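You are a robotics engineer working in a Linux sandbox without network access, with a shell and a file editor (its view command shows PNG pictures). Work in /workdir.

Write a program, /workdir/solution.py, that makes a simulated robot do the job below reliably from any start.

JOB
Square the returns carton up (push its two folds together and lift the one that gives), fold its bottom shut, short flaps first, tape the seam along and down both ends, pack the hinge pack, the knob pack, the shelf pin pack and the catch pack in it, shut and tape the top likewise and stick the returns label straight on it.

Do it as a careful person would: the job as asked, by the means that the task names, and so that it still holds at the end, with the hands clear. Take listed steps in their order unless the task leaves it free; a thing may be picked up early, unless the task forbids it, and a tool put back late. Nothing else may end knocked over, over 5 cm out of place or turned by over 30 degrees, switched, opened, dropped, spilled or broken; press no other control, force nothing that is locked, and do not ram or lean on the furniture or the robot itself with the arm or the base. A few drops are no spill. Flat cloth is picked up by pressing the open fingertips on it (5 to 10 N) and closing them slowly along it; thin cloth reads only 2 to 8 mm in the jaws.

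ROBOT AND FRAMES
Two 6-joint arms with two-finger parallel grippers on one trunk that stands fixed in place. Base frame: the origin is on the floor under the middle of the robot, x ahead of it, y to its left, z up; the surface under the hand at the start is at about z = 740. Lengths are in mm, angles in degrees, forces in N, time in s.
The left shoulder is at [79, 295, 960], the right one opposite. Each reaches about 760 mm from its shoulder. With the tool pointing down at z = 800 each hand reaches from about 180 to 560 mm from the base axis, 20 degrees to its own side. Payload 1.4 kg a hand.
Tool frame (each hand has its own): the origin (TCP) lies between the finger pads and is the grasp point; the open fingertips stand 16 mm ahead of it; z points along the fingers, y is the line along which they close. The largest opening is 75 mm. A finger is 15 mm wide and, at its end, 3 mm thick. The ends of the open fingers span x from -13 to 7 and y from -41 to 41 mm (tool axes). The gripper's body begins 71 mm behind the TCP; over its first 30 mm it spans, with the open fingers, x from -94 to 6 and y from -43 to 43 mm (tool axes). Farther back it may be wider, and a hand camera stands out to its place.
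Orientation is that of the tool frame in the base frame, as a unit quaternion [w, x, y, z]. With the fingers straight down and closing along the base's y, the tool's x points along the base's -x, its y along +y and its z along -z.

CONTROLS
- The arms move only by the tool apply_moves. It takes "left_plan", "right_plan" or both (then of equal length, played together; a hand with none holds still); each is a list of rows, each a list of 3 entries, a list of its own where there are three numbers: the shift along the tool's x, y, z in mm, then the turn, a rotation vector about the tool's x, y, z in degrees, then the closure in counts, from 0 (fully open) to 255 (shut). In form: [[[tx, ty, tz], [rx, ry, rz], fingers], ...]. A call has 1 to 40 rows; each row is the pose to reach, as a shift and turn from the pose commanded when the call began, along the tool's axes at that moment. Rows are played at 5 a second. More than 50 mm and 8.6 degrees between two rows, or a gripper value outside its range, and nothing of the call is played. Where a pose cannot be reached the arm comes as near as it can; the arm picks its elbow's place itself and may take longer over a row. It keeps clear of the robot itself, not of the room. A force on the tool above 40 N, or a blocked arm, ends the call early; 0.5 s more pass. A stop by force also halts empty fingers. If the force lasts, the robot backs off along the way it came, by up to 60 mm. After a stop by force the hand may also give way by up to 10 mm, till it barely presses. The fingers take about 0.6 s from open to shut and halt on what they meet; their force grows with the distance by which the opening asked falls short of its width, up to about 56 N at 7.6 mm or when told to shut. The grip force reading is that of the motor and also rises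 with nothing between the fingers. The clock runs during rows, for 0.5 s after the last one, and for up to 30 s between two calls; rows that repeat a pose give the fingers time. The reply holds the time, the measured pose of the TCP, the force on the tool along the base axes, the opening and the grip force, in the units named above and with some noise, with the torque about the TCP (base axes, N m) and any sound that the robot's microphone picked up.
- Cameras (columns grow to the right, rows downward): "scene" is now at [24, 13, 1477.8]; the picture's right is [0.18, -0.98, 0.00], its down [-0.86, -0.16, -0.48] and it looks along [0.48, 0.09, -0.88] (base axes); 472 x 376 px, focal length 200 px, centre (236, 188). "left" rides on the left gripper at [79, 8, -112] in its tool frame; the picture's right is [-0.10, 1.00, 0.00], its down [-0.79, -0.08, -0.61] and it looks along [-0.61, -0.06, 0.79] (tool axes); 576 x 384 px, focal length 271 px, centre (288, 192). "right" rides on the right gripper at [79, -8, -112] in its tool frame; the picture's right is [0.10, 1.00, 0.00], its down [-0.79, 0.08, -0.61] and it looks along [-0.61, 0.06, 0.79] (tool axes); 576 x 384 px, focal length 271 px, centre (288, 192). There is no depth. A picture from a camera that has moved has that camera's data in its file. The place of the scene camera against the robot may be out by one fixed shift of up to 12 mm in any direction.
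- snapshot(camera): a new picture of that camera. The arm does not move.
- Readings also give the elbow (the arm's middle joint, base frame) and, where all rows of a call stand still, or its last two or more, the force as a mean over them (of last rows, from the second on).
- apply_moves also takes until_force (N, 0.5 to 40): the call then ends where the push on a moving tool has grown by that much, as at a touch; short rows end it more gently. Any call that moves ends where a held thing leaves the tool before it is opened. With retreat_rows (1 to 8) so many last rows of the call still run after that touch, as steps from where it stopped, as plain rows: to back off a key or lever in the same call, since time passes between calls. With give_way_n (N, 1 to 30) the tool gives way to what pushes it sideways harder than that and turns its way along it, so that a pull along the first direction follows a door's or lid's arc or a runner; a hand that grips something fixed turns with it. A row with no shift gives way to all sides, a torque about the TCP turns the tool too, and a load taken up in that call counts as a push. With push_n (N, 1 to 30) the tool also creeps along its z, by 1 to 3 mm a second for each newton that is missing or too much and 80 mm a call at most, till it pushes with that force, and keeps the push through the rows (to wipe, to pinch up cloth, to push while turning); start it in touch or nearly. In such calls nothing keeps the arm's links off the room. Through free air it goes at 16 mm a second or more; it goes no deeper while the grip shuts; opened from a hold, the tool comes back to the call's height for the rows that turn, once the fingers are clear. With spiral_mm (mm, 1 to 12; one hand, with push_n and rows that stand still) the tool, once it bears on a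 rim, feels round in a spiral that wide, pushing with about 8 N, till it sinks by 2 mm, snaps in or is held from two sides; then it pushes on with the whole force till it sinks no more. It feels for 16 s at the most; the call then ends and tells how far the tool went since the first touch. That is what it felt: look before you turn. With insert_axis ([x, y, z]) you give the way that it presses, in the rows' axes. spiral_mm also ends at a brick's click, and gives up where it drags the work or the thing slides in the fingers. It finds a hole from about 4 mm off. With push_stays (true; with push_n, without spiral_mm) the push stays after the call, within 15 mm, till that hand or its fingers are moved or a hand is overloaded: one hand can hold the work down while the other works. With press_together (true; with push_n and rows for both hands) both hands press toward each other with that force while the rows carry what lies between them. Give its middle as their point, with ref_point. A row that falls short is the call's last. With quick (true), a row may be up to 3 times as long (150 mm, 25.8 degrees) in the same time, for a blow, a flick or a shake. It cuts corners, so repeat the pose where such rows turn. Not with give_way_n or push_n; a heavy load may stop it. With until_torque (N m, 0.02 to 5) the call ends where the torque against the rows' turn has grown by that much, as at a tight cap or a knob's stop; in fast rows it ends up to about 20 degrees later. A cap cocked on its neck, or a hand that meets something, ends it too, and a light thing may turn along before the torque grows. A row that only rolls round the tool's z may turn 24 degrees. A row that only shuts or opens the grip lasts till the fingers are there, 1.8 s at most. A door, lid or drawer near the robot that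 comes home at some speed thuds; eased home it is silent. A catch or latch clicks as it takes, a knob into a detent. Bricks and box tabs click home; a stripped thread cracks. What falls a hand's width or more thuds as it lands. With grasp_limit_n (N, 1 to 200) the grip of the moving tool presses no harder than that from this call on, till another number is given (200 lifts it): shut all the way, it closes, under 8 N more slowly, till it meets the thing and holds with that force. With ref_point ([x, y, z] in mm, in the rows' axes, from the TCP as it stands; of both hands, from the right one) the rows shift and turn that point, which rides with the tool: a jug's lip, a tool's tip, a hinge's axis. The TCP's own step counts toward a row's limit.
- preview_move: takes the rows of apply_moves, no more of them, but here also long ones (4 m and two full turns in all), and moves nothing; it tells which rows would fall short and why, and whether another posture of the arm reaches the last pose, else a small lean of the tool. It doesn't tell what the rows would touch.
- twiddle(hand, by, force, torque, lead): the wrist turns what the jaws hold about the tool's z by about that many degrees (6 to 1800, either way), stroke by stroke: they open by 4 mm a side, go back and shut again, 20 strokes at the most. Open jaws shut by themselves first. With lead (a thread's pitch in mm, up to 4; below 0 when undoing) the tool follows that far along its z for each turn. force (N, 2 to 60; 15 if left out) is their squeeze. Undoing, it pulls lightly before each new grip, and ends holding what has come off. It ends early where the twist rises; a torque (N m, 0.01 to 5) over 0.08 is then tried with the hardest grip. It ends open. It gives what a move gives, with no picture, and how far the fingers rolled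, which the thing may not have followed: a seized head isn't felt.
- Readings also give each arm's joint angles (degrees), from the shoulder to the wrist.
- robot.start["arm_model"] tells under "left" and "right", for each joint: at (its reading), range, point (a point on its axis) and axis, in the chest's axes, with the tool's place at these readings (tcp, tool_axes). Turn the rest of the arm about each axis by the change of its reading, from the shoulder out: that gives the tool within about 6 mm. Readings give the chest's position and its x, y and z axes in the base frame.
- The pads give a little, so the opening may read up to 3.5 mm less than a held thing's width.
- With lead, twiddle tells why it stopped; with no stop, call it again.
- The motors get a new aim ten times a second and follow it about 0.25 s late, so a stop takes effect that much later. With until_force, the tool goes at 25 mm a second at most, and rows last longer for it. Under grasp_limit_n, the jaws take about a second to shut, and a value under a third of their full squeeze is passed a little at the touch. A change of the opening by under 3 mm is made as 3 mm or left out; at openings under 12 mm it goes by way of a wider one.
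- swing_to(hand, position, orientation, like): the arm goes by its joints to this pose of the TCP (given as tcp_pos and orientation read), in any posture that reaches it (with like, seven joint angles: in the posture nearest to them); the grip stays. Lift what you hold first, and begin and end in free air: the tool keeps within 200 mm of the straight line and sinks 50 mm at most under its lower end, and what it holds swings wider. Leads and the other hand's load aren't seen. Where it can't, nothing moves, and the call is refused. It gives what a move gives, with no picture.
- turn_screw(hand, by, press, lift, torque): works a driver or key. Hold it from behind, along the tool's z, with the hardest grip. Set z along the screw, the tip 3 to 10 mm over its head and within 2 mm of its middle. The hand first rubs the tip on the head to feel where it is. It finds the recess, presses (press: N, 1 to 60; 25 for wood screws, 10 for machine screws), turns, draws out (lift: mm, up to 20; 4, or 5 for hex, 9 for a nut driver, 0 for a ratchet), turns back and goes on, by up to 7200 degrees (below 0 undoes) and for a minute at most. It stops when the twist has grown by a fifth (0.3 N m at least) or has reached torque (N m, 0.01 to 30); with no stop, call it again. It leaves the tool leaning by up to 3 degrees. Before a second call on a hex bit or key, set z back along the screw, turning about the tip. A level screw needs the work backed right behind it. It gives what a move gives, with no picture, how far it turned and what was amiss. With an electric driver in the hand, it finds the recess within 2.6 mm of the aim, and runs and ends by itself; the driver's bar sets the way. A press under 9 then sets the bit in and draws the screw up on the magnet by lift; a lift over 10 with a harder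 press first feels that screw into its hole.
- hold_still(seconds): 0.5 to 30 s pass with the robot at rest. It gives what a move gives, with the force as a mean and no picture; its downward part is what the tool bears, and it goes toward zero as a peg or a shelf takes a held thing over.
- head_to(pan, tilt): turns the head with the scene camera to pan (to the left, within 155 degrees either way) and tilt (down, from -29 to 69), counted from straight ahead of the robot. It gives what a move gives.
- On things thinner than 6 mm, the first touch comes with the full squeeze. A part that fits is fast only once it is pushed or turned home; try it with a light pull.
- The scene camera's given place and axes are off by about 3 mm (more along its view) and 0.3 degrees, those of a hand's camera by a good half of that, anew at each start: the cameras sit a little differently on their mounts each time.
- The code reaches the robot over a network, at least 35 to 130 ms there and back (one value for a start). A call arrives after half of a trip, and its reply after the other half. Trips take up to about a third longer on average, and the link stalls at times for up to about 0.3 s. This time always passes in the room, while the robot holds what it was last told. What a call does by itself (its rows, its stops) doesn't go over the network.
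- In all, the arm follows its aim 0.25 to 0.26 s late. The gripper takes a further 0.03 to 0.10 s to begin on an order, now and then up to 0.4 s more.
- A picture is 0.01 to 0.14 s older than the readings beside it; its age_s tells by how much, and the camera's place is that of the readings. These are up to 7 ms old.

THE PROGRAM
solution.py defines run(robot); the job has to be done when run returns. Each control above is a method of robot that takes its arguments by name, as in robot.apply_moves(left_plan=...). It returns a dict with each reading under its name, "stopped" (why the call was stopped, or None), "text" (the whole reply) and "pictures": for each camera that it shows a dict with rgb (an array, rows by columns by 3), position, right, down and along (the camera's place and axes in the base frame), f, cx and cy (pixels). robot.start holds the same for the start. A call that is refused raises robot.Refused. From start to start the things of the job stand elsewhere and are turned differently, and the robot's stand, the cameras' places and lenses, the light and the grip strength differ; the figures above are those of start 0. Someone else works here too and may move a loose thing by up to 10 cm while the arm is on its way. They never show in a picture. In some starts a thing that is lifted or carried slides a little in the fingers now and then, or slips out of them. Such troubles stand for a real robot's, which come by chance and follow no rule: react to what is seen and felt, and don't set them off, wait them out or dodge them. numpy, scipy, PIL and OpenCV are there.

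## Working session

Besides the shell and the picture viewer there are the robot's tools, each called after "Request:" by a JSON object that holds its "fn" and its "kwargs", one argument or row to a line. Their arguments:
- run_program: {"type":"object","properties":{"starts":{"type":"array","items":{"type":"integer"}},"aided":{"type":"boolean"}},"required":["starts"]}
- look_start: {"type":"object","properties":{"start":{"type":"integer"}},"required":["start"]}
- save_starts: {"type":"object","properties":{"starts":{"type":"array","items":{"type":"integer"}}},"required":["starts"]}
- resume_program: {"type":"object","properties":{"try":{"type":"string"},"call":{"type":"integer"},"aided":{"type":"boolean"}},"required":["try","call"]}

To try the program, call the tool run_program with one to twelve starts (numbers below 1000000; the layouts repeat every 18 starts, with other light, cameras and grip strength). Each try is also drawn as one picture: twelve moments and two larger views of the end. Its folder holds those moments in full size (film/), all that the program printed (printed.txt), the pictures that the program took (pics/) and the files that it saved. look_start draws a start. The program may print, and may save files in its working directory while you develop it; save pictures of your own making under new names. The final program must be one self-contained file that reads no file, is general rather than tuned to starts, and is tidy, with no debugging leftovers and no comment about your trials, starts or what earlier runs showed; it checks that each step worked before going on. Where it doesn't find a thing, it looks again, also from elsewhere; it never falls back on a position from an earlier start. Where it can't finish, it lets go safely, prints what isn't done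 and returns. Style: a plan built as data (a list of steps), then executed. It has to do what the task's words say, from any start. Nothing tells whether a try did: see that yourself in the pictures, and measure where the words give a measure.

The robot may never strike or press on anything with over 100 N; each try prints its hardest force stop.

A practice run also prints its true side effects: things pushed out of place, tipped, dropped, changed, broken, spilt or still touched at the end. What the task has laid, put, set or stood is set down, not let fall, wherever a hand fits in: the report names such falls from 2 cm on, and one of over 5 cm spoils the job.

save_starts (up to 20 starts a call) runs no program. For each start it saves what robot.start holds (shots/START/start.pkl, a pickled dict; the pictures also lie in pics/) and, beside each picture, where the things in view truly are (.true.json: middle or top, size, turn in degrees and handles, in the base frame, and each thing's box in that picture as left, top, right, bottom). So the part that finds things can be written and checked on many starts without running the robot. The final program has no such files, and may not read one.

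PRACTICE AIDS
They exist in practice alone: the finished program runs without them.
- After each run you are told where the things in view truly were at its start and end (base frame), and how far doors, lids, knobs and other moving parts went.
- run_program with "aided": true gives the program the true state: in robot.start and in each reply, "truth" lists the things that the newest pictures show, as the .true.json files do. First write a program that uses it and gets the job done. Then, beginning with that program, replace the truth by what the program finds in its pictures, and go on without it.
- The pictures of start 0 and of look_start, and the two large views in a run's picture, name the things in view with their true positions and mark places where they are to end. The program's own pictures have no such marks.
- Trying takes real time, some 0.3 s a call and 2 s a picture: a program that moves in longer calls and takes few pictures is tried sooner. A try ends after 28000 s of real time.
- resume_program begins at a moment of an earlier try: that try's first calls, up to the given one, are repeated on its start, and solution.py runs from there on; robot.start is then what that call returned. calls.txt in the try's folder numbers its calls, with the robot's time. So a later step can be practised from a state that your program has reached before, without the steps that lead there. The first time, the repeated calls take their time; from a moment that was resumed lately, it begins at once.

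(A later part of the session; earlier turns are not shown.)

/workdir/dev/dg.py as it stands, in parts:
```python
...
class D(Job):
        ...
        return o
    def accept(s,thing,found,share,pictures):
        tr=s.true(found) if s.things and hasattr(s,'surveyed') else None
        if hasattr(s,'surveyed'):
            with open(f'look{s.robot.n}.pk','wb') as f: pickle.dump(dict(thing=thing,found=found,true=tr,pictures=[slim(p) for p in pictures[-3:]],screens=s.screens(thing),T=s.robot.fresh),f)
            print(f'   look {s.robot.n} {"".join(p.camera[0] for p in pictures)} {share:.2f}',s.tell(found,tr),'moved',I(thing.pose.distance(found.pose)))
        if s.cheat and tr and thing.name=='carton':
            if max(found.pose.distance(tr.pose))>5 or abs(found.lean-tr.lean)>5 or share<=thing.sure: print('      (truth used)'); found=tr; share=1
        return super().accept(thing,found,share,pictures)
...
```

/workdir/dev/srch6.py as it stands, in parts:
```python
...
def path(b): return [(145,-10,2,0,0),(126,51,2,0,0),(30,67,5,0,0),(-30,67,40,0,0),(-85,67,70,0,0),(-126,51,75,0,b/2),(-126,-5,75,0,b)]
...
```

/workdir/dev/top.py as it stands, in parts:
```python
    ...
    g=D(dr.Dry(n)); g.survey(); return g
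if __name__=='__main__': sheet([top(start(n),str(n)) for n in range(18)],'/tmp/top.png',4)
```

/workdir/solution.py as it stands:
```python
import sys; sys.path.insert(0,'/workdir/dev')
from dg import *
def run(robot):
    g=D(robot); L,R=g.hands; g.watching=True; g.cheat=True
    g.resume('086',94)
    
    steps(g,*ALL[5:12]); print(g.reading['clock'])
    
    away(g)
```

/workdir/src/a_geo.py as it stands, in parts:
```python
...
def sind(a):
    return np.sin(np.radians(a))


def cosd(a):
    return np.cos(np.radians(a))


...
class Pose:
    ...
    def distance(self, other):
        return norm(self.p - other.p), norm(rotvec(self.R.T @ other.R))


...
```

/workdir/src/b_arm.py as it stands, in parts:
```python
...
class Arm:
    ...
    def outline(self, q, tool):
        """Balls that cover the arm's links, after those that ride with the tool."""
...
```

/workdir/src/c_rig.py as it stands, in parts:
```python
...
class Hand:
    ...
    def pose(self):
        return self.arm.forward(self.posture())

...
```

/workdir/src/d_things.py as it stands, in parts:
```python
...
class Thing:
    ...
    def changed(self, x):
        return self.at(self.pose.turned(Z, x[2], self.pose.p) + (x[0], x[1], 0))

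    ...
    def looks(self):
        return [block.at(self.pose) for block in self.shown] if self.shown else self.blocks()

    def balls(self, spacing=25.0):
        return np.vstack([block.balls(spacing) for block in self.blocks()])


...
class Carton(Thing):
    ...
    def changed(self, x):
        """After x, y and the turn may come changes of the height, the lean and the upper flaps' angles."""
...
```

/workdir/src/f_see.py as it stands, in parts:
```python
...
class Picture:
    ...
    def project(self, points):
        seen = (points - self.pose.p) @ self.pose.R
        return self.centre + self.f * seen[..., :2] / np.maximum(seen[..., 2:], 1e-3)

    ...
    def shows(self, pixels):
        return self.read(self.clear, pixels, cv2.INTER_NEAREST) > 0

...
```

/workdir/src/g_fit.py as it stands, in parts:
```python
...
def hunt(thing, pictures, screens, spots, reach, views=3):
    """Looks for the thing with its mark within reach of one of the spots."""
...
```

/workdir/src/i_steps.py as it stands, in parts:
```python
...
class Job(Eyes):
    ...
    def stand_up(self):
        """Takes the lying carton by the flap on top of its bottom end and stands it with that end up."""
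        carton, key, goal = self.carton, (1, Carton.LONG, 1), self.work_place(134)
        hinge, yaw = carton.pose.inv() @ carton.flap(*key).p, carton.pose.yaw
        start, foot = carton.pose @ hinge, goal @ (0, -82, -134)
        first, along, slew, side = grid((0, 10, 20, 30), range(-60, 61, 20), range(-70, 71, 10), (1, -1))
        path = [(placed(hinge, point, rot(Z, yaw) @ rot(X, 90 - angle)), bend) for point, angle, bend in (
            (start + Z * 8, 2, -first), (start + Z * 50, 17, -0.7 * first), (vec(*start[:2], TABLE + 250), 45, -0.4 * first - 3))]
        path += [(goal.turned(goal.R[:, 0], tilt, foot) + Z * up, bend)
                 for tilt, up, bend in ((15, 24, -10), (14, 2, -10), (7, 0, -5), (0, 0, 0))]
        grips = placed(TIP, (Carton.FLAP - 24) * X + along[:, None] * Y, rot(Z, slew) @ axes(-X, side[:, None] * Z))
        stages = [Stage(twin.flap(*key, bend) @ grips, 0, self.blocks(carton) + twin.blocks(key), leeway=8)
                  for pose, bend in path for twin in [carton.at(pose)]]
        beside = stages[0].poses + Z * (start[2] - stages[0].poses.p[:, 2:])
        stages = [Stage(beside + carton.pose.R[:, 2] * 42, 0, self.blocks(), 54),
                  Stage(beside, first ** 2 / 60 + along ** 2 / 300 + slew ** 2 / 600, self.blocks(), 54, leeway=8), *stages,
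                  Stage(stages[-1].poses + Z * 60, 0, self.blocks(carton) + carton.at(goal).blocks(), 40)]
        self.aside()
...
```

```bash
cd /workdir; ./lg 1 170
```

```text
/workdir/runs/088_start5
  grip l stand the carton up: cost 54 room 16 20 31 38 55 39 39 36 34 26 clear 16 6 24 13 8 7 7 6 7 40
   look 99 sl 0.77 carton 427 -148 824 y-91 [-1 5 -3 1 2] ERR 0 -9 0|-1 0 0 [-5 5 -3 0 1] moved 8 1
      (truth used)
   ## 102 pinched carton 416 -136 838 y-94 [10 0 0 -20 0] z -99 6 15 F -0 -0 -2 | -0 0 0
   ## 104 up carton 418 -129 918 y-87 [10 0 -0 -13 0] z -35 1 94 F -4 3 -3 | -0 -0 0
   ## 106 down carton 412 -125 894 y-87 [11 0 -0 -13 0] z -30 0 95 F -2 2 2 | 1 -0 0
   ## 108 down carton 420 -124 891 y-86 [14 0 -0 -13 0] z -20 3 98 F -4 2 6 | 0 0 -0
   ## 110 down carton 431 -123 885 y-86 [15 0 -0 -12 0] z -9 5 99 F -4 2 10 | -1 -0 0
   look 114 sl 0.73 carton 433 -117 874 y-76 [14 1 1 -8 1] ERR 0 -1 -0|0 0 0 [-1 1 2 0 1] moved 15 10
== stand_up at call 114, clock 232, real 55, cpu 3
   look 121 slr 0.73 carton 433 -117 875 y-75 [15 -1 -0 -8 -1] ERR 1 0 1|0 0 1 [-0 -1 -0 1 -1] moved 1 1
   ## 123 0 carton 431 -117 874 y-76 [16 -0 -0 -9 0] z 0 0 100 F 4 -1 -0 | 3 -2 0
   ## 125 22 carton 433 -116 874 y-76 [16 14 12 -9 -1] z 0 0 100 F -4 4 4 | -2 -1 4
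   ## 127 44 carton 433 -116 874 y-76 [16 37 34 -9 -8] z 0 0 100 F -3 3 7 | -3 0 6
   ## 129 66 carton 436 -119 874 y-76 [11 60 51 -16 -11] z 0 0 100 F -2 4 7 | -2 -1 5
   look 133 slr 0.73 carton 435 -119 875 y-76 [7 29 25 -10 -1] ERR -0 -1 1|0 0 1 [-1 -0 1 -0 0] moved 3 1
== tip_short at call 133, clock 258, real 91, cpu 5
  plan l fold the flaps: cost 33 room 51 52 47 42 46 48 35 clear 30 16 13 16 16 15 7
   look 139 slr 0.73 carton 434 -118 874 y-75 [7 27 26 -10 -0] ERR -1 0 -0|0 0 2 [-1 -2 1 -0 1] moved 2 1
   ## 141 33 carton 437 -118 874 y-76 [8 33 27 -10 -2] z 0 0 100 F -4 4 -0 | -1 -1 -0
   ## 143 55 carton 438 -121 874 y-76 [7 59 50 -10 -4] z 0 0 100 F -4 6 3 | 3 -3 3
   ## 145 80 carton 438 -122 874 y-77 [3 81 75 -10 -4] z 0 0 100 F -2 2 8 | -1 -3 7
   ## 147 100 carton 438 -121 874 y-77 [2 103 100 -10 -2] z 0 0 100 F 1 -1 5 | -0 -1 5
   ## 149 118 carton 438 -121 874 y-77 [2 121 123 -10 -2] z 0 0 100 F -1 -2 3 | -0 2 4
   ## 151 142 carton 438 -121 874 y-77 [2 144 147 -10 -2] z 0 0 100 F -2 1 0 | -4 1 2
   look 155 slr 0.74 carton 437 -122 874 y-75 [2 76 78 -8 -1] ERR -1 -0 0|0 0 2 [-0 -0 -0 1 1] moved 5 0
== fold_short 142 at call 155, clock 286, real 133, cpu 9
   look 159 sr 0.68 carton 435 -118 874 y-77 [5 73 79 -10 0] ERR -3 3 -0|0 0 1 [2 -3 0 -1 2] moved 4 2
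   ## 161 held carton 438 -121 874 y-77 [2 96 97 -10 -2] z 0 0 100 F 0 0 1 | 0 -0 3
   ## 165 pinched carton 438 -121 874 y-77 [2 97 97 -8 -2] z 0 0 100 F -5 1 0 | -1 -0 2
   ## 167 45 carton 438 -121 874 y-77 [2 97 97 43 -2] z 0 0 100 F -0 0 4 | -1 -1 2
   ## 171 74 carton 438 -122 874 y-78 [2 89 88 72 -2] z 0 0 100 F 0 -0 3 | 0 0 -2
   look 176 sl 0.72 carton 447 -121 874 y-75 [1 85 83 36 -0] ERR 0 -1 -0|0 0 1 [-1 -4 1 0 1] moved 12 2
== fold_long 1 at call 176, clock 322, real 190, cpu 11
   look 179 sl 0.72 carton 446 -121 874 y-74 [3 84 83 35 -1] ERR -1 -1 -0|0 0 1 [1 -4 0 -0 0] moved 1 0
   ## 182 pinched carton 446 -120 874 y-75 [2 88 83 36 -0] z 0 0 100 F -2 2 -0 | 0 1 0
   ## 184 45 carton 455 -118 880 y-75 [0 86 86 27 38] z 2 4 100 F -2 2 3 | 0 1 -1
   ## 186 74 carton 451 -120 875 y-75 [1 88 89 27 72] z 0 1 100 F -2 2 4 | 0 -0 -1
   look 191 sl 0.74 carton 443 -123 875 y-74 [1 88 88 27 36] ERR 1 -1 1|0 0 2 [0 1 1 0 0] moved 4 0
== fold_long -1 at call 191, clock 341, real 220, cpu 12
   look 196 slr 0.75 carton 442 -122 874 y-75 [2 86 82 27 37] ERR 1 -0 -0|0 0 1 [1 -1 -5 -0 1] moved 2 0
   ## 198 32 carton 442 -121 874 y-76 [1 87 87 30 35] z 0 0 100 F 6 -3 2 | -2 -0 -1
   ## 200 52 carton 439 -121 874 y-76 [0 88 88 58 54] z 0 0 100 F 7 -1 3 | -3 -1 4
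   ## 202 72 carton 444 -119 874 y-77 [0 88 89 69 72] z 0 0 100 F -2 2 4 | -5 -1 4
   ## 204 91 carton 444 -119 874 y-77 [0 90 90 90 90] z 0 0 100 F 3 -0 6 | -2 -1 9
   look 208 slr 0.77 carton 444 -120 873 y-75 [1 87 83 46 47] ERR 1 -0 -1|0 0 1 [0 -1 -5 -0 0] moved 3 0
== crease_long at call 208, clock 361, real 249, cpu 15
   look 211 sr 0.80 tape g 344 -659 769 y20 ERR -0 1 0|-0 0 0 moved 0 0
   look 216 sr 0.80 tape g 343 -661 823 y20 ERR -1 0 2|-0 2 -0 moved 1 1
      slip 0 1 gap 21.9/55
   look 219 sl 0.74 carton 443 -120 873 y-75 [0 86 86 47 46] ERR -2 -0 -1|0 0 1 [-1 -1 -1 1 -0] moved 2 0
   look 224 sl 0.67 carton 445 -123 873 y-76 [2 75 83 92 90] ERR -0 -4 -1|0 0 1 [1 -15 -7 2 -0] moved 4 1
   look 227 slr 0.77 tape g 497 -321 996 y-129 ERR 0 -0 -2|56 -69 -38 tilt88 moved 5 1
      slip 6 1 gap 21.9/55
    TEXT 229 ['heard: rip, rip, rip, rip']
   ## 230 top carton 445 -120 874 y-76 [0 75 90 90 90] z 0 0 100 F -3 2 23 | -1 -2 3
   ## 235 tilted carton 444 -120 874 y-76 [1 75 90 90 90] z 0 0 100 F -0 -1 -1 | -1 -3 5
   ## 238 pinned carton 444 -120 874 y-76 [1 75 90 90 90] z 0 0 100 F -1 2 22 | 1 -2 4
    TEXT 239 ['heard: rip']
   ## 240 down carton 445 -120 874 y-76 [0 75 90 90 90] z 0 0 100 F -2 3 22 | 1 -4 9
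    TEXT 241 ['heard: rip']
   ## 245 cut carton 445 -120 874 y-77 [0 75 90 90 90] z 0 0 100 F -0 -1 -2 | 0 0 -8
   look 249 sr 0.79 tape g 344 -663 829 y20 ERR 0 0 0|-1 1 -1 tilt1 moved 7 1
      slip 5 1 gap 21.9/55
   look 254 s 0.62 carton 444 -121 875 y-74 [0 80 84 91 89] moved 4 1
== tape at call 254, clock 462, real 436, cpu 20
461.9
```

```bash
cd /workdir; sed -i 's/((15, 24, -10), (14, 2, -10), (7, 0, -5), (0, 0, 0))/((14, 24, -15), (13, 2, -15), (7, 0, -11), (0, 0, -6))/' src/i_steps.py; ./mk 088 254 12 99
```

```text
(no output)
```

Request:
{"fn": "resume_program", "kwargs": {
  "try": "088_start5",
  "call": 254,
  "aided": true
}}

```text
start 5: the program ran to its end; ended at 577 s after 77 calls; force stops 0; side effects: none; picture: runs/089_start5/film.png
truly, at the start (base frame, mm): returns carton middle [393.0, -97.0, 742.0], turned -90.0 degrees; hinge pack middle [292.0, 218.0, 760.0], turned 31.0 degrees; returns carton inside top [346.0, -97.0, 823.0], turned -90.0 degrees; knob pack middle [344.0, 339.0, 759.0], turned 170.0 degrees; shelf pin pack middle [500.0, 291.0, 755.0], turned 85.0 degrees; catch pack middle [422.0, 123.0, 757.0], turned 173.0 degrees; returns label middle [558.0, 144.0, 815.0], turned -94.0 degrees; returns carton left bottom flap middle [304.0, -67.0, 748.0], turned to 0.0 degrees (shut 90.0, open 0.0); returns carton front bottom flap middle [300.0, -97.0, 742.0], turned to 0.0 degrees (shut 90.0, open 0.0); returns carton left wall middle [394.0, -67.0, 748.0], turned to 2.0 degrees (shut 90.0, open 0.0); returns carton back bottom flap middle [299.0, -257.0, 751.0], turned to 0.0 degrees (shut 90.0, open 0.0); returns carton back wall middle [393.0, -257.0, 751.0], turned to 178.0 degrees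 (shut 90.0, open 0.0); returns carton left top flap middle [483.0, -67.0, 748.0], turned to 0.0 degrees (shut 90.0, open 0.0); returns carton front top flap middle [487.0, -97.0, 742.0], turned to 0.0 degrees (shut 90.0, open 0.0); returns carton back top flap middle [487.0, -257.0, 751.0], turned to 0.0 degrees (shut 90.0, open 0.0); label feeder middle [583.0, 142.0, 777.0], turned -94.0 degrees
truly, at the end (base frame, mm): hinge pack middle [430.0, 16.0, 760.0], turned -44.0 degrees; knob pack middle [344.0, 339.0, 759.0], turned 170.0 degrees; shelf pin pack middle [500.0, 291.0, 755.0], turned 85.0 degrees; catch pack middle [422.0, 123.0, 757.0], turned 173.0 degrees; returns label middle [558.0, 144.0, 815.0], turned -94.0 degrees; returns carton left top flap middle [369.0, -117.0, 885.0], turned to -0.9 degrees (shut 90.0, open 0.0); returns carton left wall middle [369.0, -118.0, 795.0], turned to 89.4 degrees (shut 90.0, open 0.0); returns carton left bottom flap middle [368.0, -159.0, 746.0], turned to 89.9 degrees (shut 90.0, open 0.0); returns carton back wall middle [284.0, -229.0, 795.0], turned to 90.6 degrees (shut 90.0, open 0.0); label feeder middle [583.0, 142.0, 777.0], turned -94.0 degrees; returns carton back bottom flap middle [325.0, -229.0, 742.0], turned to 90.2 degrees (shut 90.0, open 0.0); carton leaflet middle [745.0, -219.0, 873.0], turned -85.0 degrees
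truly, parts that move: returns carton left bottom flap turns from 90 (shut) to 0 (open) degrees: 0 at the start, -0.2 to 147.4 on the way, 89.9 at the end; returns carton front bottom flap turns from 90 (shut) to 0 (open) degrees: 0 at the start, -10.8 to 90.3 on the way, 90.2 at the end; returns carton left wall turns from 90 (shut) to 0 (open) degrees: 2 at the start, 2 to 89.9 on the way, 89.4 at the end; returns carton back bottom flap turns from 90 (shut) to 0 (open) degrees: 0 at the start, -19.8 to 90.3 on the way, 90.2 at the end; returns carton back wall turns from 90 (shut) to 0 (open) degrees: 178 at the start, 90.1 to 178 on the way, 90.6 at the end; returns carton left top flap turns from 90 (shut) to 0 (open) degrees: 0 at the start, -0.9 to 1.1 on the way, -0.9 at the end; returns carton front top flap turns from 90 (shut) to 0 (open) degrees: 0 at the start, -0.4 to 0 on the way, -0.2 at the end; returns carton back top flap turns from 90 (shut) to 0 (open) degrees: 0 at the start, 0 to 4.2 on the way, 1 at the end
```

```bash
cd /workdir; ./lg 1 150
```

```text
/workdir/runs/089_start5
   look 259 slr 0.67 carton 443 -121 875 y-75 [0 86 84 93 92] ERR -2 -1 1|0 0 1 [-0 -4 -6 2 2] moved 1 1
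   ## 262 squeezed carton 446 -120 874 y-76 [1 90 90 90 90] z 0 0 100 F -4 14 4 | 1 -10 0
   ## 264 turn1 carton 445 -117 878 y-76 [1 90 90 90 90] z 3 -2 100 F -2 9 -3 | 3 -11 -3
   ## 266 turn2 carton 438 -134 905 y-78 [1 90 90 90 90] z 39 1 92 F -5 12 -3 | 6 -13 -3
   ## 268 turn3 carton 429 -149 907 y-82 [1 90 90 90 90] z 71 3 71 F -5 14 1 | 5 -15 -2
   ## 270 turn4 carton 417 -163 883 y-86 [1 90 90 90 90] z 93 3 38 F -2 12 1 | 2 -11 -1
   ## 272 turn5 carton 408 -179 841 y-90 [1 90 90 90 90] z 100 -0 1 F -2 15 2 | 1 -10 0
   ## 274 turn6 carton 408 -180 824 y-88 [1 90 90 90 90] z 100 4 0 F -2 14 3 | -0 -10 2
   look 278 slr 0.75 carton 408 -181 824 y-88 [0 86 83 91 86] ERR 0 -2 1|1 0 0 [-0 -4 -7 1 -4] moved 10 1
== lay_over at call 278, clock 493, real 56, cpu 5
   look 283 slr 0.73 carton 408 -179 823 y-88 [-0 86 82 90 88] ERR -0 -0 -0|1 0 0 [-1 0 -8 -1 -2] moved 2 0
   ## 286 squeezed carton 406 -181 823 y-89 [1 86 90 90 90] z 100 2 0 F -1 12 -0 | 1 -14 -1
   ## 288 turn1 carton 408 -180 836 y-87 [1 86 90 90 90] z 100 5 -1 F 0 9 -4 | 1 -11 -4
   ## 290 turn2 carton 401 -191 850 y-87 [1 90 90 90 90] z 92 6 -38 F -2 11 -3 | 1 -10 -2
   ## 292 turn3 carton 394 -204 853 y-88 [1 90 90 90 90] z 72 8 -69 F -3 13 2 | 0 -8 -1
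   ## 294 turn4 carton 384 -216 841 y-90 [1 90 90 90 90] z 40 9 -91 F -3 14 3 | 1 -11 -3
   ## 296 turn5 carton 379 -229 820 y-91 [1 90 90 90 90] z 3 7 -100 F -3 12 2 | -1 -7 -0
   ## 298 turn6 carton 374 -230 798 y-91 [1 90 90 90 90] z 0 3 -100 F -3 13 2 | -1 -8 1
   look 302 slr 0.73 carton 376 -233 794 y-91 [-0 1 -4 0 1] ERR 2 -3 -1|0 0 -1 [0 1 -3 1 0] moved 9 3
== set_upright at call 302, clock 522, real 106, cpu 8
   look 306 sl 0.85 hinge  301 218 760 y31 ERR -0 1 0|0 0 0 moved 2 1
   look 311 sl 0.82 hinge  302 218 816 y31 ERR 1 1 -2|0 0 0 moved 5 1
      slip 5 1 gap 51.0/18
   look 314 sl 0.80 hinge  378 19 813 y-29 ERR 1 0 -3|0 -0 1 tilt1 moved 1 0
      slip 1 0 gap 51.0/18
   look 320 sl 0.84 hinge  379 19 760 y-30 ERR 1 -0 0|0 0 1 moved 1 0
   look 324 sr 0.80 hinge  379 20 760 y-30 ERR 1 0 0|0 0 0 moved 0 0
   look 329 sr 0.77 hinge  379 18 812 y-30 ERR -0 -0 -1|1 3 -1 tilt1 moved 3 2
      slip 3 2 gap 51.0/19
[330] r p=406 -11 1028 e=0 0 0|0 0 0 F=0 0 -0 g=16/0 q=44 20 74 63 86 -75
    STOP 330 stopped in row 6 (right hand): the held thing left the tool; the commanded pose is now the measured one
  FAILED stow a move was cut short: stopped in row 6 (right hand): the held thing left the tool; the commanded pose is now the measured one
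573.8
```

```bash
cd /workdir; grep -l "left the tool" runs/*/log.txt runs/*/printed.txt 2>/dev/null; grep -B4 "left the tool" runs/068*/log.txt | cut -c1-170; tail -8 runs/089_start5/calls.txt | cut -c1-200
```

```text
runs/068_start5/log.txt
runs/089_start5/log.txt
[150] r p=417 -315 1072 e=0 0 0|0 0 0 F=1 0 -1 g=0/42 q=-6 -34 151 -24 80 -2
    TEXT 150 ['heard: thud'] stopped in row 4 (right hand): the held thing left the tool; the commanded pose is now the measured one
324 561.9 s snapshot
325 565.0 s apply_moves
326 567.6 s apply_moves
327 569.9 s apply_moves
328 570.0 s snapshot
329 570.2 s snapshot
330 573.8 s apply_moves
331 576.8 s head_to
```

```bash
cd /workdir; cut -c1-200 runs/068*/log.txt | head -12; cat runs/068*/solution.py | head -20; tail -3 runs/068*/calls.txt;  grep -h "slip\|slid" runs/0[67]*/log.txt | head
```

```text
[150] r p=417 -315 1072 e=0 0 0|0 0 0 F=1 0 -1 g=0/42 q=-6 -34 151 -24 80 -2
    TEXT 150 ['heard: thud'] stopped in row 4 (right hand): the held thing left the tool; the commanded pose is now the measured one
import sys; sys.path.insert(0,'/workdir/dev')
from dg import *
def run(robot):
    g=D(robot,5).resume(65,148); L,R=g.hands; c=g.carton
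    w=D.watch
    def watch(s,tag): w(s,tag); where(s)
    D.watch=watch
    left,right,self=L,R,g
    hold=L.aim.pose; c.fold(1,90)
    self.travel(right, self.gun_at(165, -14, 3))
    self.adjust()
    self.roll((140, -14, 3, 0, 0), (126, -14, 3, -7, 0), rest=2)
    self.roll((126, 50, 3, -7, 0), (122, 65, 3, -6, 0), (110, 66, 3, -2, -1), (98, 66, 3, 0, -8), (40, 66, 3, 0, -9))
    self.watch("top")
    self.go(left, Way(hold), hold + Z * 50, step=12)
    self.travel(left, self.aside(), 0)
    self.roll((-10, 64, 30, 0, -9), (-50, 63, 60, 0, -8), (-80, 63, 84, 0, -8))
    self.watch("tilted"); g.mark('tilted')
    last = [(-106, 63, 85, 1, -8), (-121, 58, 85, 5, -4), (-126, 46, 85, 7, -1), (-126, -14, 85, 7, 0)]
    pin = self.pin(self.swept((-80, 67, 84), *last))
148 277.8 s snapshot
149 282.7 s apply_moves
150 284.5 s apply_moves
```

```bash
cd /workdir; ls runs/068*/film | tail -4; cat runs/068*/printed.txt | tail -3 | cut -c1-300; python3 - <<'E'
import cv2,glob
f=sorted(glob.glob('/workdir/runs/068*/film/*'))
im=cv2.imread(f[-1]); print(im.shape); cv2.imwrite('/tmp/a.png',cv2.resize(im,None,fx=640/im.shape[1],fy=640/im.shape[1],interpolation=cv2.INTER_AREA))
E
```

```text
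08_220s.png
09_251s.png
10_265s.png
11_285s.png
stopped
(400, 640, 3)
```

View /tmp/a.png

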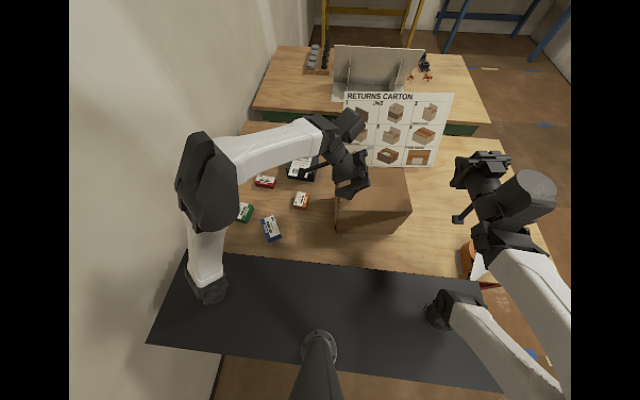

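```bash
cd /workdir; ./mk 089 302 14 99
```

```text
(no output)
```

Request:
{"fn": "resume_program", "kwargs": {
  "try": "089_start5",
  "call": 302,
  "aided": true
}}

```text
start 5: the program ran to its end; ended at 642 s after 66 calls; force stops 0; side effects: rc knobs is still touched; picture: runs/090_start5/film.png
truly, at the start (base frame, mm): returns carton middle [393.0, -97.0, 742.0], turned -90.0 degrees; hinge pack middle [292.0, 218.0, 760.0], turned 31.0 degrees; returns carton inside top [346.0, -97.0, 823.0], turned -90.0 degrees; knob pack middle [344.0, 339.0, 759.0], turned 170.0 degrees; shelf pin pack middle [500.0, 291.0, 755.0], turned 85.0 degrees; catch pack middle [422.0, 123.0, 757.0], turned 173.0 degrees; returns label middle [558.0, 144.0, 815.0], turned -94.0 degrees; returns carton left bottom flap middle [304.0, -67.0, 748.0], turned to 0.0 degrees (shut 90.0, open 0.0); returns carton front bottom flap middle [300.0, -97.0, 742.0], turned to 0.0 degrees (shut 90.0, open 0.0); returns carton left wall middle [394.0, -67.0, 748.0], turned to 2.0 degrees (shut 90.0, open 0.0); returns carton back bottom flap middle [299.0, -257.0, 751.0], turned to 0.0 degrees (shut 90.0, open 0.0); returns carton back wall middle [393.0, -257.0, 751.0], turned to 178.0 degrees (shut 90.0, open 0.0); returns carton left top flap middle [483.0, -67.0, 748.0], turned to 0.0 degrees (shut 90.0, open 0.0); returns carton front top flap middle [487.0, -97.0, 742.0], turned to 0.0 degrees (shut 90.0, open 0.0); returns carton back top flap middle [487.0, -257.0, 751.0], turned to 0.0 degrees (shut 90.0, open 0.0); label feeder middle [583.0, 142.0, 777.0], turned -94.0 degrees
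truly, at the end (base frame, mm): knob pack middle [372.0, -20.0, 815.0], turned -164.0 degrees; shelf pin pack middle [500.0, 291.0, 755.0], turned 85.0 degrees; catch pack middle [422.0, 123.0, 757.0], turned 173.0 degrees; returns label middle [558.0, 144.0, 815.0], turned -94.0 degrees; returns carton left wall middle [369.0, -118.0, 795.0], turned to 89.4 degrees (shut 90.0, open 0.0); returns carton left top flap middle [369.0, -117.0, 885.0], turned to -0.9 degrees (shut 90.0, open 0.0); label feeder middle [583.0, 142.0, 777.0], turned -94.0 degrees; carton leaflet middle [745.0, -219.0, 873.0], turned -85.0 degrees
truly, parts that move: returns carton left bottom flap turns from 90 (shut) to 0 (open) degrees: 0 at the start, 0 to 90 on the way, 89.9 at the end; returns carton front bottom flap turns from 90 (shut) to 0 (open) degrees: 0 at the start, 0 to 90.3 on the way, 90.2 at the end; returns carton left wall turns from 90 (shut) to 0 (open) degrees: 2 at the start, 2 to 89.5 on the way, 89.4 at the end; returns carton back bottom flap turns from 90 (shut) to 0 (open) degrees: 0 at the start, 0 to 90.3 on the way, 90.2 at the end; returns carton back wall turns from 90 (shut) to 0 (open) degrees: 178 at the start, 90.6 to 178 on the way, 90.6 at the end; returns carton left top flap turns from 90 (shut) to 0 (open) degrees: 0 at the start, -0.9 to 0 on the way, -0.9 at the end; returns carton front top flap turns from 90 (shut) to 0 (open) degrees: 0 at the start, -0.4 to 0 on the way, -0.2 at the end; returns carton back top flap turns from 90 (shut) to 0 (open) degrees: 0 at the start, 0 to 1 on the way, 1 at the end
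```

```bash
cd /workdir; ./lg 1 150
```

```text
/workdir/runs/090_start5
   look 306 sl 0.85 hinge  301 218 760 y31 ERR 0 1 0|0 0 0 moved 2 0
   look 311 sl 0.82 hinge  301 218 815 y31 ERR 1 1 -3|0 0 0 moved 5 0
      slip 5 0 gap 51.0/18
   look 314 sl 0.80 hinge  378 19 813 y-30 ERR 0 -1 -4|0 -0 0 tilt1 moved 1 1
      slip 1 1 gap 51.0/17
   look 320 sl 0.83 hinge  379 20 760 y-30 ERR 1 -1 0|-0 0 0 moved 1 0
   look 324 sr 0.80 hinge  379 20 760 y-30 ERR 1 -0 0|-0 0 0 moved 1 0
   look 329 sr 0.77 hinge  378 19 812 y-30 ERR -0 -0 -1|1 2 0 tilt1 moved 3 2
      slip 3 2 gap 51.0/19
   look 332 sr 0.78 hinge  376 -250 945 y-90 ERR -0 -2 -1|8 -0 -0 tilt7 moved 0 1
      slip 1 1 gap 51.0/20
   look 334 sr 0.72 carton 374 -231 797 y-91 [-0 1 -1 1 1] ERR -0 -1 2|0 0 -1 [0 1 -0 1 0] moved 4 0
   look 340 sr 0.76 hinge  414 -288 770 y-89 ERR -1 -1 3|-0 0 -0 moved 5 3
== stow hinge pack at call 340, clock 590, real 82, cpu 6
   look 344 sl 0.83 knob p 354 339 759 y-10 ERR 1 0 0|0 0 0 moved 1 0
   look 349 sl 0.78 knob p 355 338 812 y-10 ERR 0 -0 -0|0 -0 -0 moved 5 1
      slip 5 1 gap 49.2/20
   look 352 sl 0.80 knob p 382 -19 810 y15 ERR 3 0 -3|-0 0 -0 moved 3 0
      slip 3 0 gap 49.2/20
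   look 358 sl 0.84 knob p 379 -20 759 y15 ERR 1 -1 0|0 -0 0 moved 1 0
   look 362 sr 0.84 knob p 379 -20 759 y15 ERR 1 -1 0|0 -0 -0 moved 0 0
   look 367 sr 0.77 knob p 380 -20 808 y16 ERR 1 0 -7|7 -27 -0 moved 7 29
      slip 19 29 gap 49.2/20
  FAILED stow the knob pack has slipped
638.1
```

```bash
cd /workdir; cat > dev/lk.py <<'E'
import sys; sys.path[:0]=['/workdir/dev','/workdir']
from dg import *
def load(run,call): return pickle.load(open(glob.glob(f'/workdir/runs/{run}*/look{call}.pk')[0],'rb'))
def view(p,things,screens=(),size=360,pad=25):
    pts=np.vstack([p.project(t.balls(40)[:,:3]) for t,c in things]); H,W=p.clear.shape
    lo,hi=np.clip(pts.min(0)-pad,0,(W,H)),np.clip(pts.max(0)+pad,0,(W,H)); c=(lo+hi)/2; r=max(20,(hi-lo).max()/2); k=size/2/r
    M=np.array([[k,0,size/2-k*c[0]],[0,k,size/2-k*c[1]]]); im=cv2.warpAffine(p.rgb[:,:,::-1].copy(),M,(size,size),flags=cv2.INTER_CUBIC)
    for t,col in things:
        if col:
            q=p.project(outline(t.looks(),p,screens)[0]); q=q[p.shows(q)]
            for u in q@M[:,:2].T+M[:,2]: cv2.circle(im,tuple(np.int32(u*4)),4,col,-1,cv2.LINE_AA,2)
    return im
def show(items,name='/tmp/a.png',cols=4,size=320,marks=True):
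    ims=[]
    for run,call in items:
        d=load(run,call)
        for p in d['pictures']: ims.append(view(p,[(d['found'],(0,0,255) if marks else None)]+([(d['true'],(0,255,0) if marks else None)] if d['true'] else []),d['screens'],size)); cv2.putText(ims[-1],f'{call}{p.camera[0]}',(2,12),0,.45,(255,255,0))
    cols=min(cols,len(ims))
    while len(ims)%cols: ims.append(ims[0]*0)
    cv2.imwrite(name,np.vstack([np.hstack(ims[i:i+cols]) for i in range(0,len(ims),cols)]))
if __name__=='__main__': show([(sys.argv[1],c) for c in sys.argv[2:]],marks=not os.environ.get('BARE'))
E
python3 dev/lk.py 090 367 332
```

```text
(no output)
```

View /tmp/a.png

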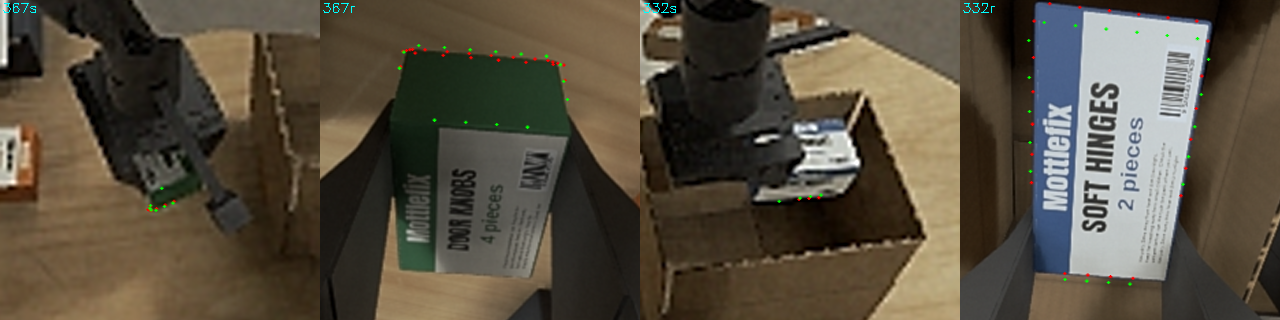

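```bash
cd /workdir; cat > /tmp/t4.py <<'E'
import sys; sys.path.insert(0,'/workdir/dev')
from lk import *
rng=np.random.default_rng(0)
for f in sorted(glob.glob('/workdir/runs/08[689]*/look*.pk')+glob.glob('/workdir/runs/090*/look*.pk'))[::2]:
    d=pickle.load(open(f,'rb'))
    if d['thing'].name!='carton' or not d['true']: continue
    tr=d['true']; P=d['pictures']; S=d['screens']; o=''
    for k in range(4):
        a=tr.pose.yaw+90*k; r=rng.uniform(15,100); th=tr.changed((r*cosd(a),r*sind(a),0))
        g,sh=fit(th,P,S); o+=f' {r:3.0f}>{g.pose.distance(tr.pose)[0]:3.0f}:{sh:.2f}'
    t=time.time(); g,s2=hunt(tr.changed((60,-50,15)),P,S,[tr.pose.p+(60,-50,0)],125)
    print(f.split('/')[-1][4:-3],''.join(p.camera[0] for p in P).ljust(3),'%.2f'%fit(tr,P,S)[1],'|',o,'| hunt',I(g.pose.distance(tr.pose)),'%.2f %.1fs'%(s2,time.time()-t))
E
python3 /tmp/t4.py
```

```text
(no output)
```

```bash
cd /workdir; ls runs/088_start5 | head -20 | tr '\n' ' '; ls runs/ | tail -5; python3 - <<'E'
import sys; sys.path.insert(0,'/workdir/dev')
from lk import *
d=load('088',121); print(d['thing'].name,d['true'])
E
```

```text
calls.txt film film.png log.txt look114.pk look121.pk look133.pk look139.pk look155.pk look159.pk look176.pk look179.pk look191.pk look196.pk look208.pk look211.pk look216.pk look219.pk look224.pk look227.pk 086_start5
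087_start5
088_start5
089_start5
090_start5
```

```bash
cd /workdir; cat log.txt | cut -c1-150; rm log.txt; sed -i 's/^from dg import \*/from dg import *\nprint=builtins.print/' dev/lk.py
```

```text
114 sl  0.72 |   69> 70:0.43  38> 53:0.50  18>  1:0.71  16>  1:0.72 | hunt 1 179 0.72 4.4s
57 slr 0.71 |   84> 86:0.44  93> 83:0.52  67> 71:0.42  77> 80:0.47 | hunt 1 0 0.71 6.0s
68 slr 0.68 |   61> 61:0.41  94> 84:0.47  84> 80:0.42  15>  0:0.68 | hunt 0 0 0.68 6.0s
99 sl  0.78 |   88> 90:0.33  18> 10:0.78  77> 89:0.37  30> 26:0.50 | hunt 10 1 0.78 4.4s
121 slr 0.73 |   88> 95:0.42  61> 56:0.45  40> 32:0.46  51> 52:0.38 | hunt 2 179 0.73 5.3s
139 slr 0.73 |   17>  1:0.74  26> 19:0.48  72> 72:0.37  70> 76:0.36 | hunt 1 178 0.74 4.4s
159 sr  0.68 |   67> 73:0.44  48> 50:0.47 100> 95:0.44  98> 90:0.36 | hunt 4 0 0.68 4.5s
179 sl  0.71 |   73> 86:0.46  70> 57:0.45  74> 80:0.52  48> 52:0.43 | hunt 2 1 0.71 4.5s
196 slr 0.75 |   26> 16:0.58  76> 89:0.46  60> 64:0.49  41> 32:0.43 | hunt 1 179 0.75 5.4s
219 sl  0.74 |   56> 55:0.47  91> 99:0.50  94> 94:0.48  45> 58:0.40 | hunt 2 1 0.74 2.8s
259 slr 0.65 |   64> 58:0.34  42> 57:0.45  66> 54:0.47  44> 49:0.43 | hunt 2 1 0.66 6.0s
283 slr 0.71 |   48> 58:0.36  91> 85:0.41  34> 35:0.44  68> 79:0.39 | hunt 1 0 0.71 4.9s
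carton <d_things.Carton object at 0x7f68d4aa9450>
```

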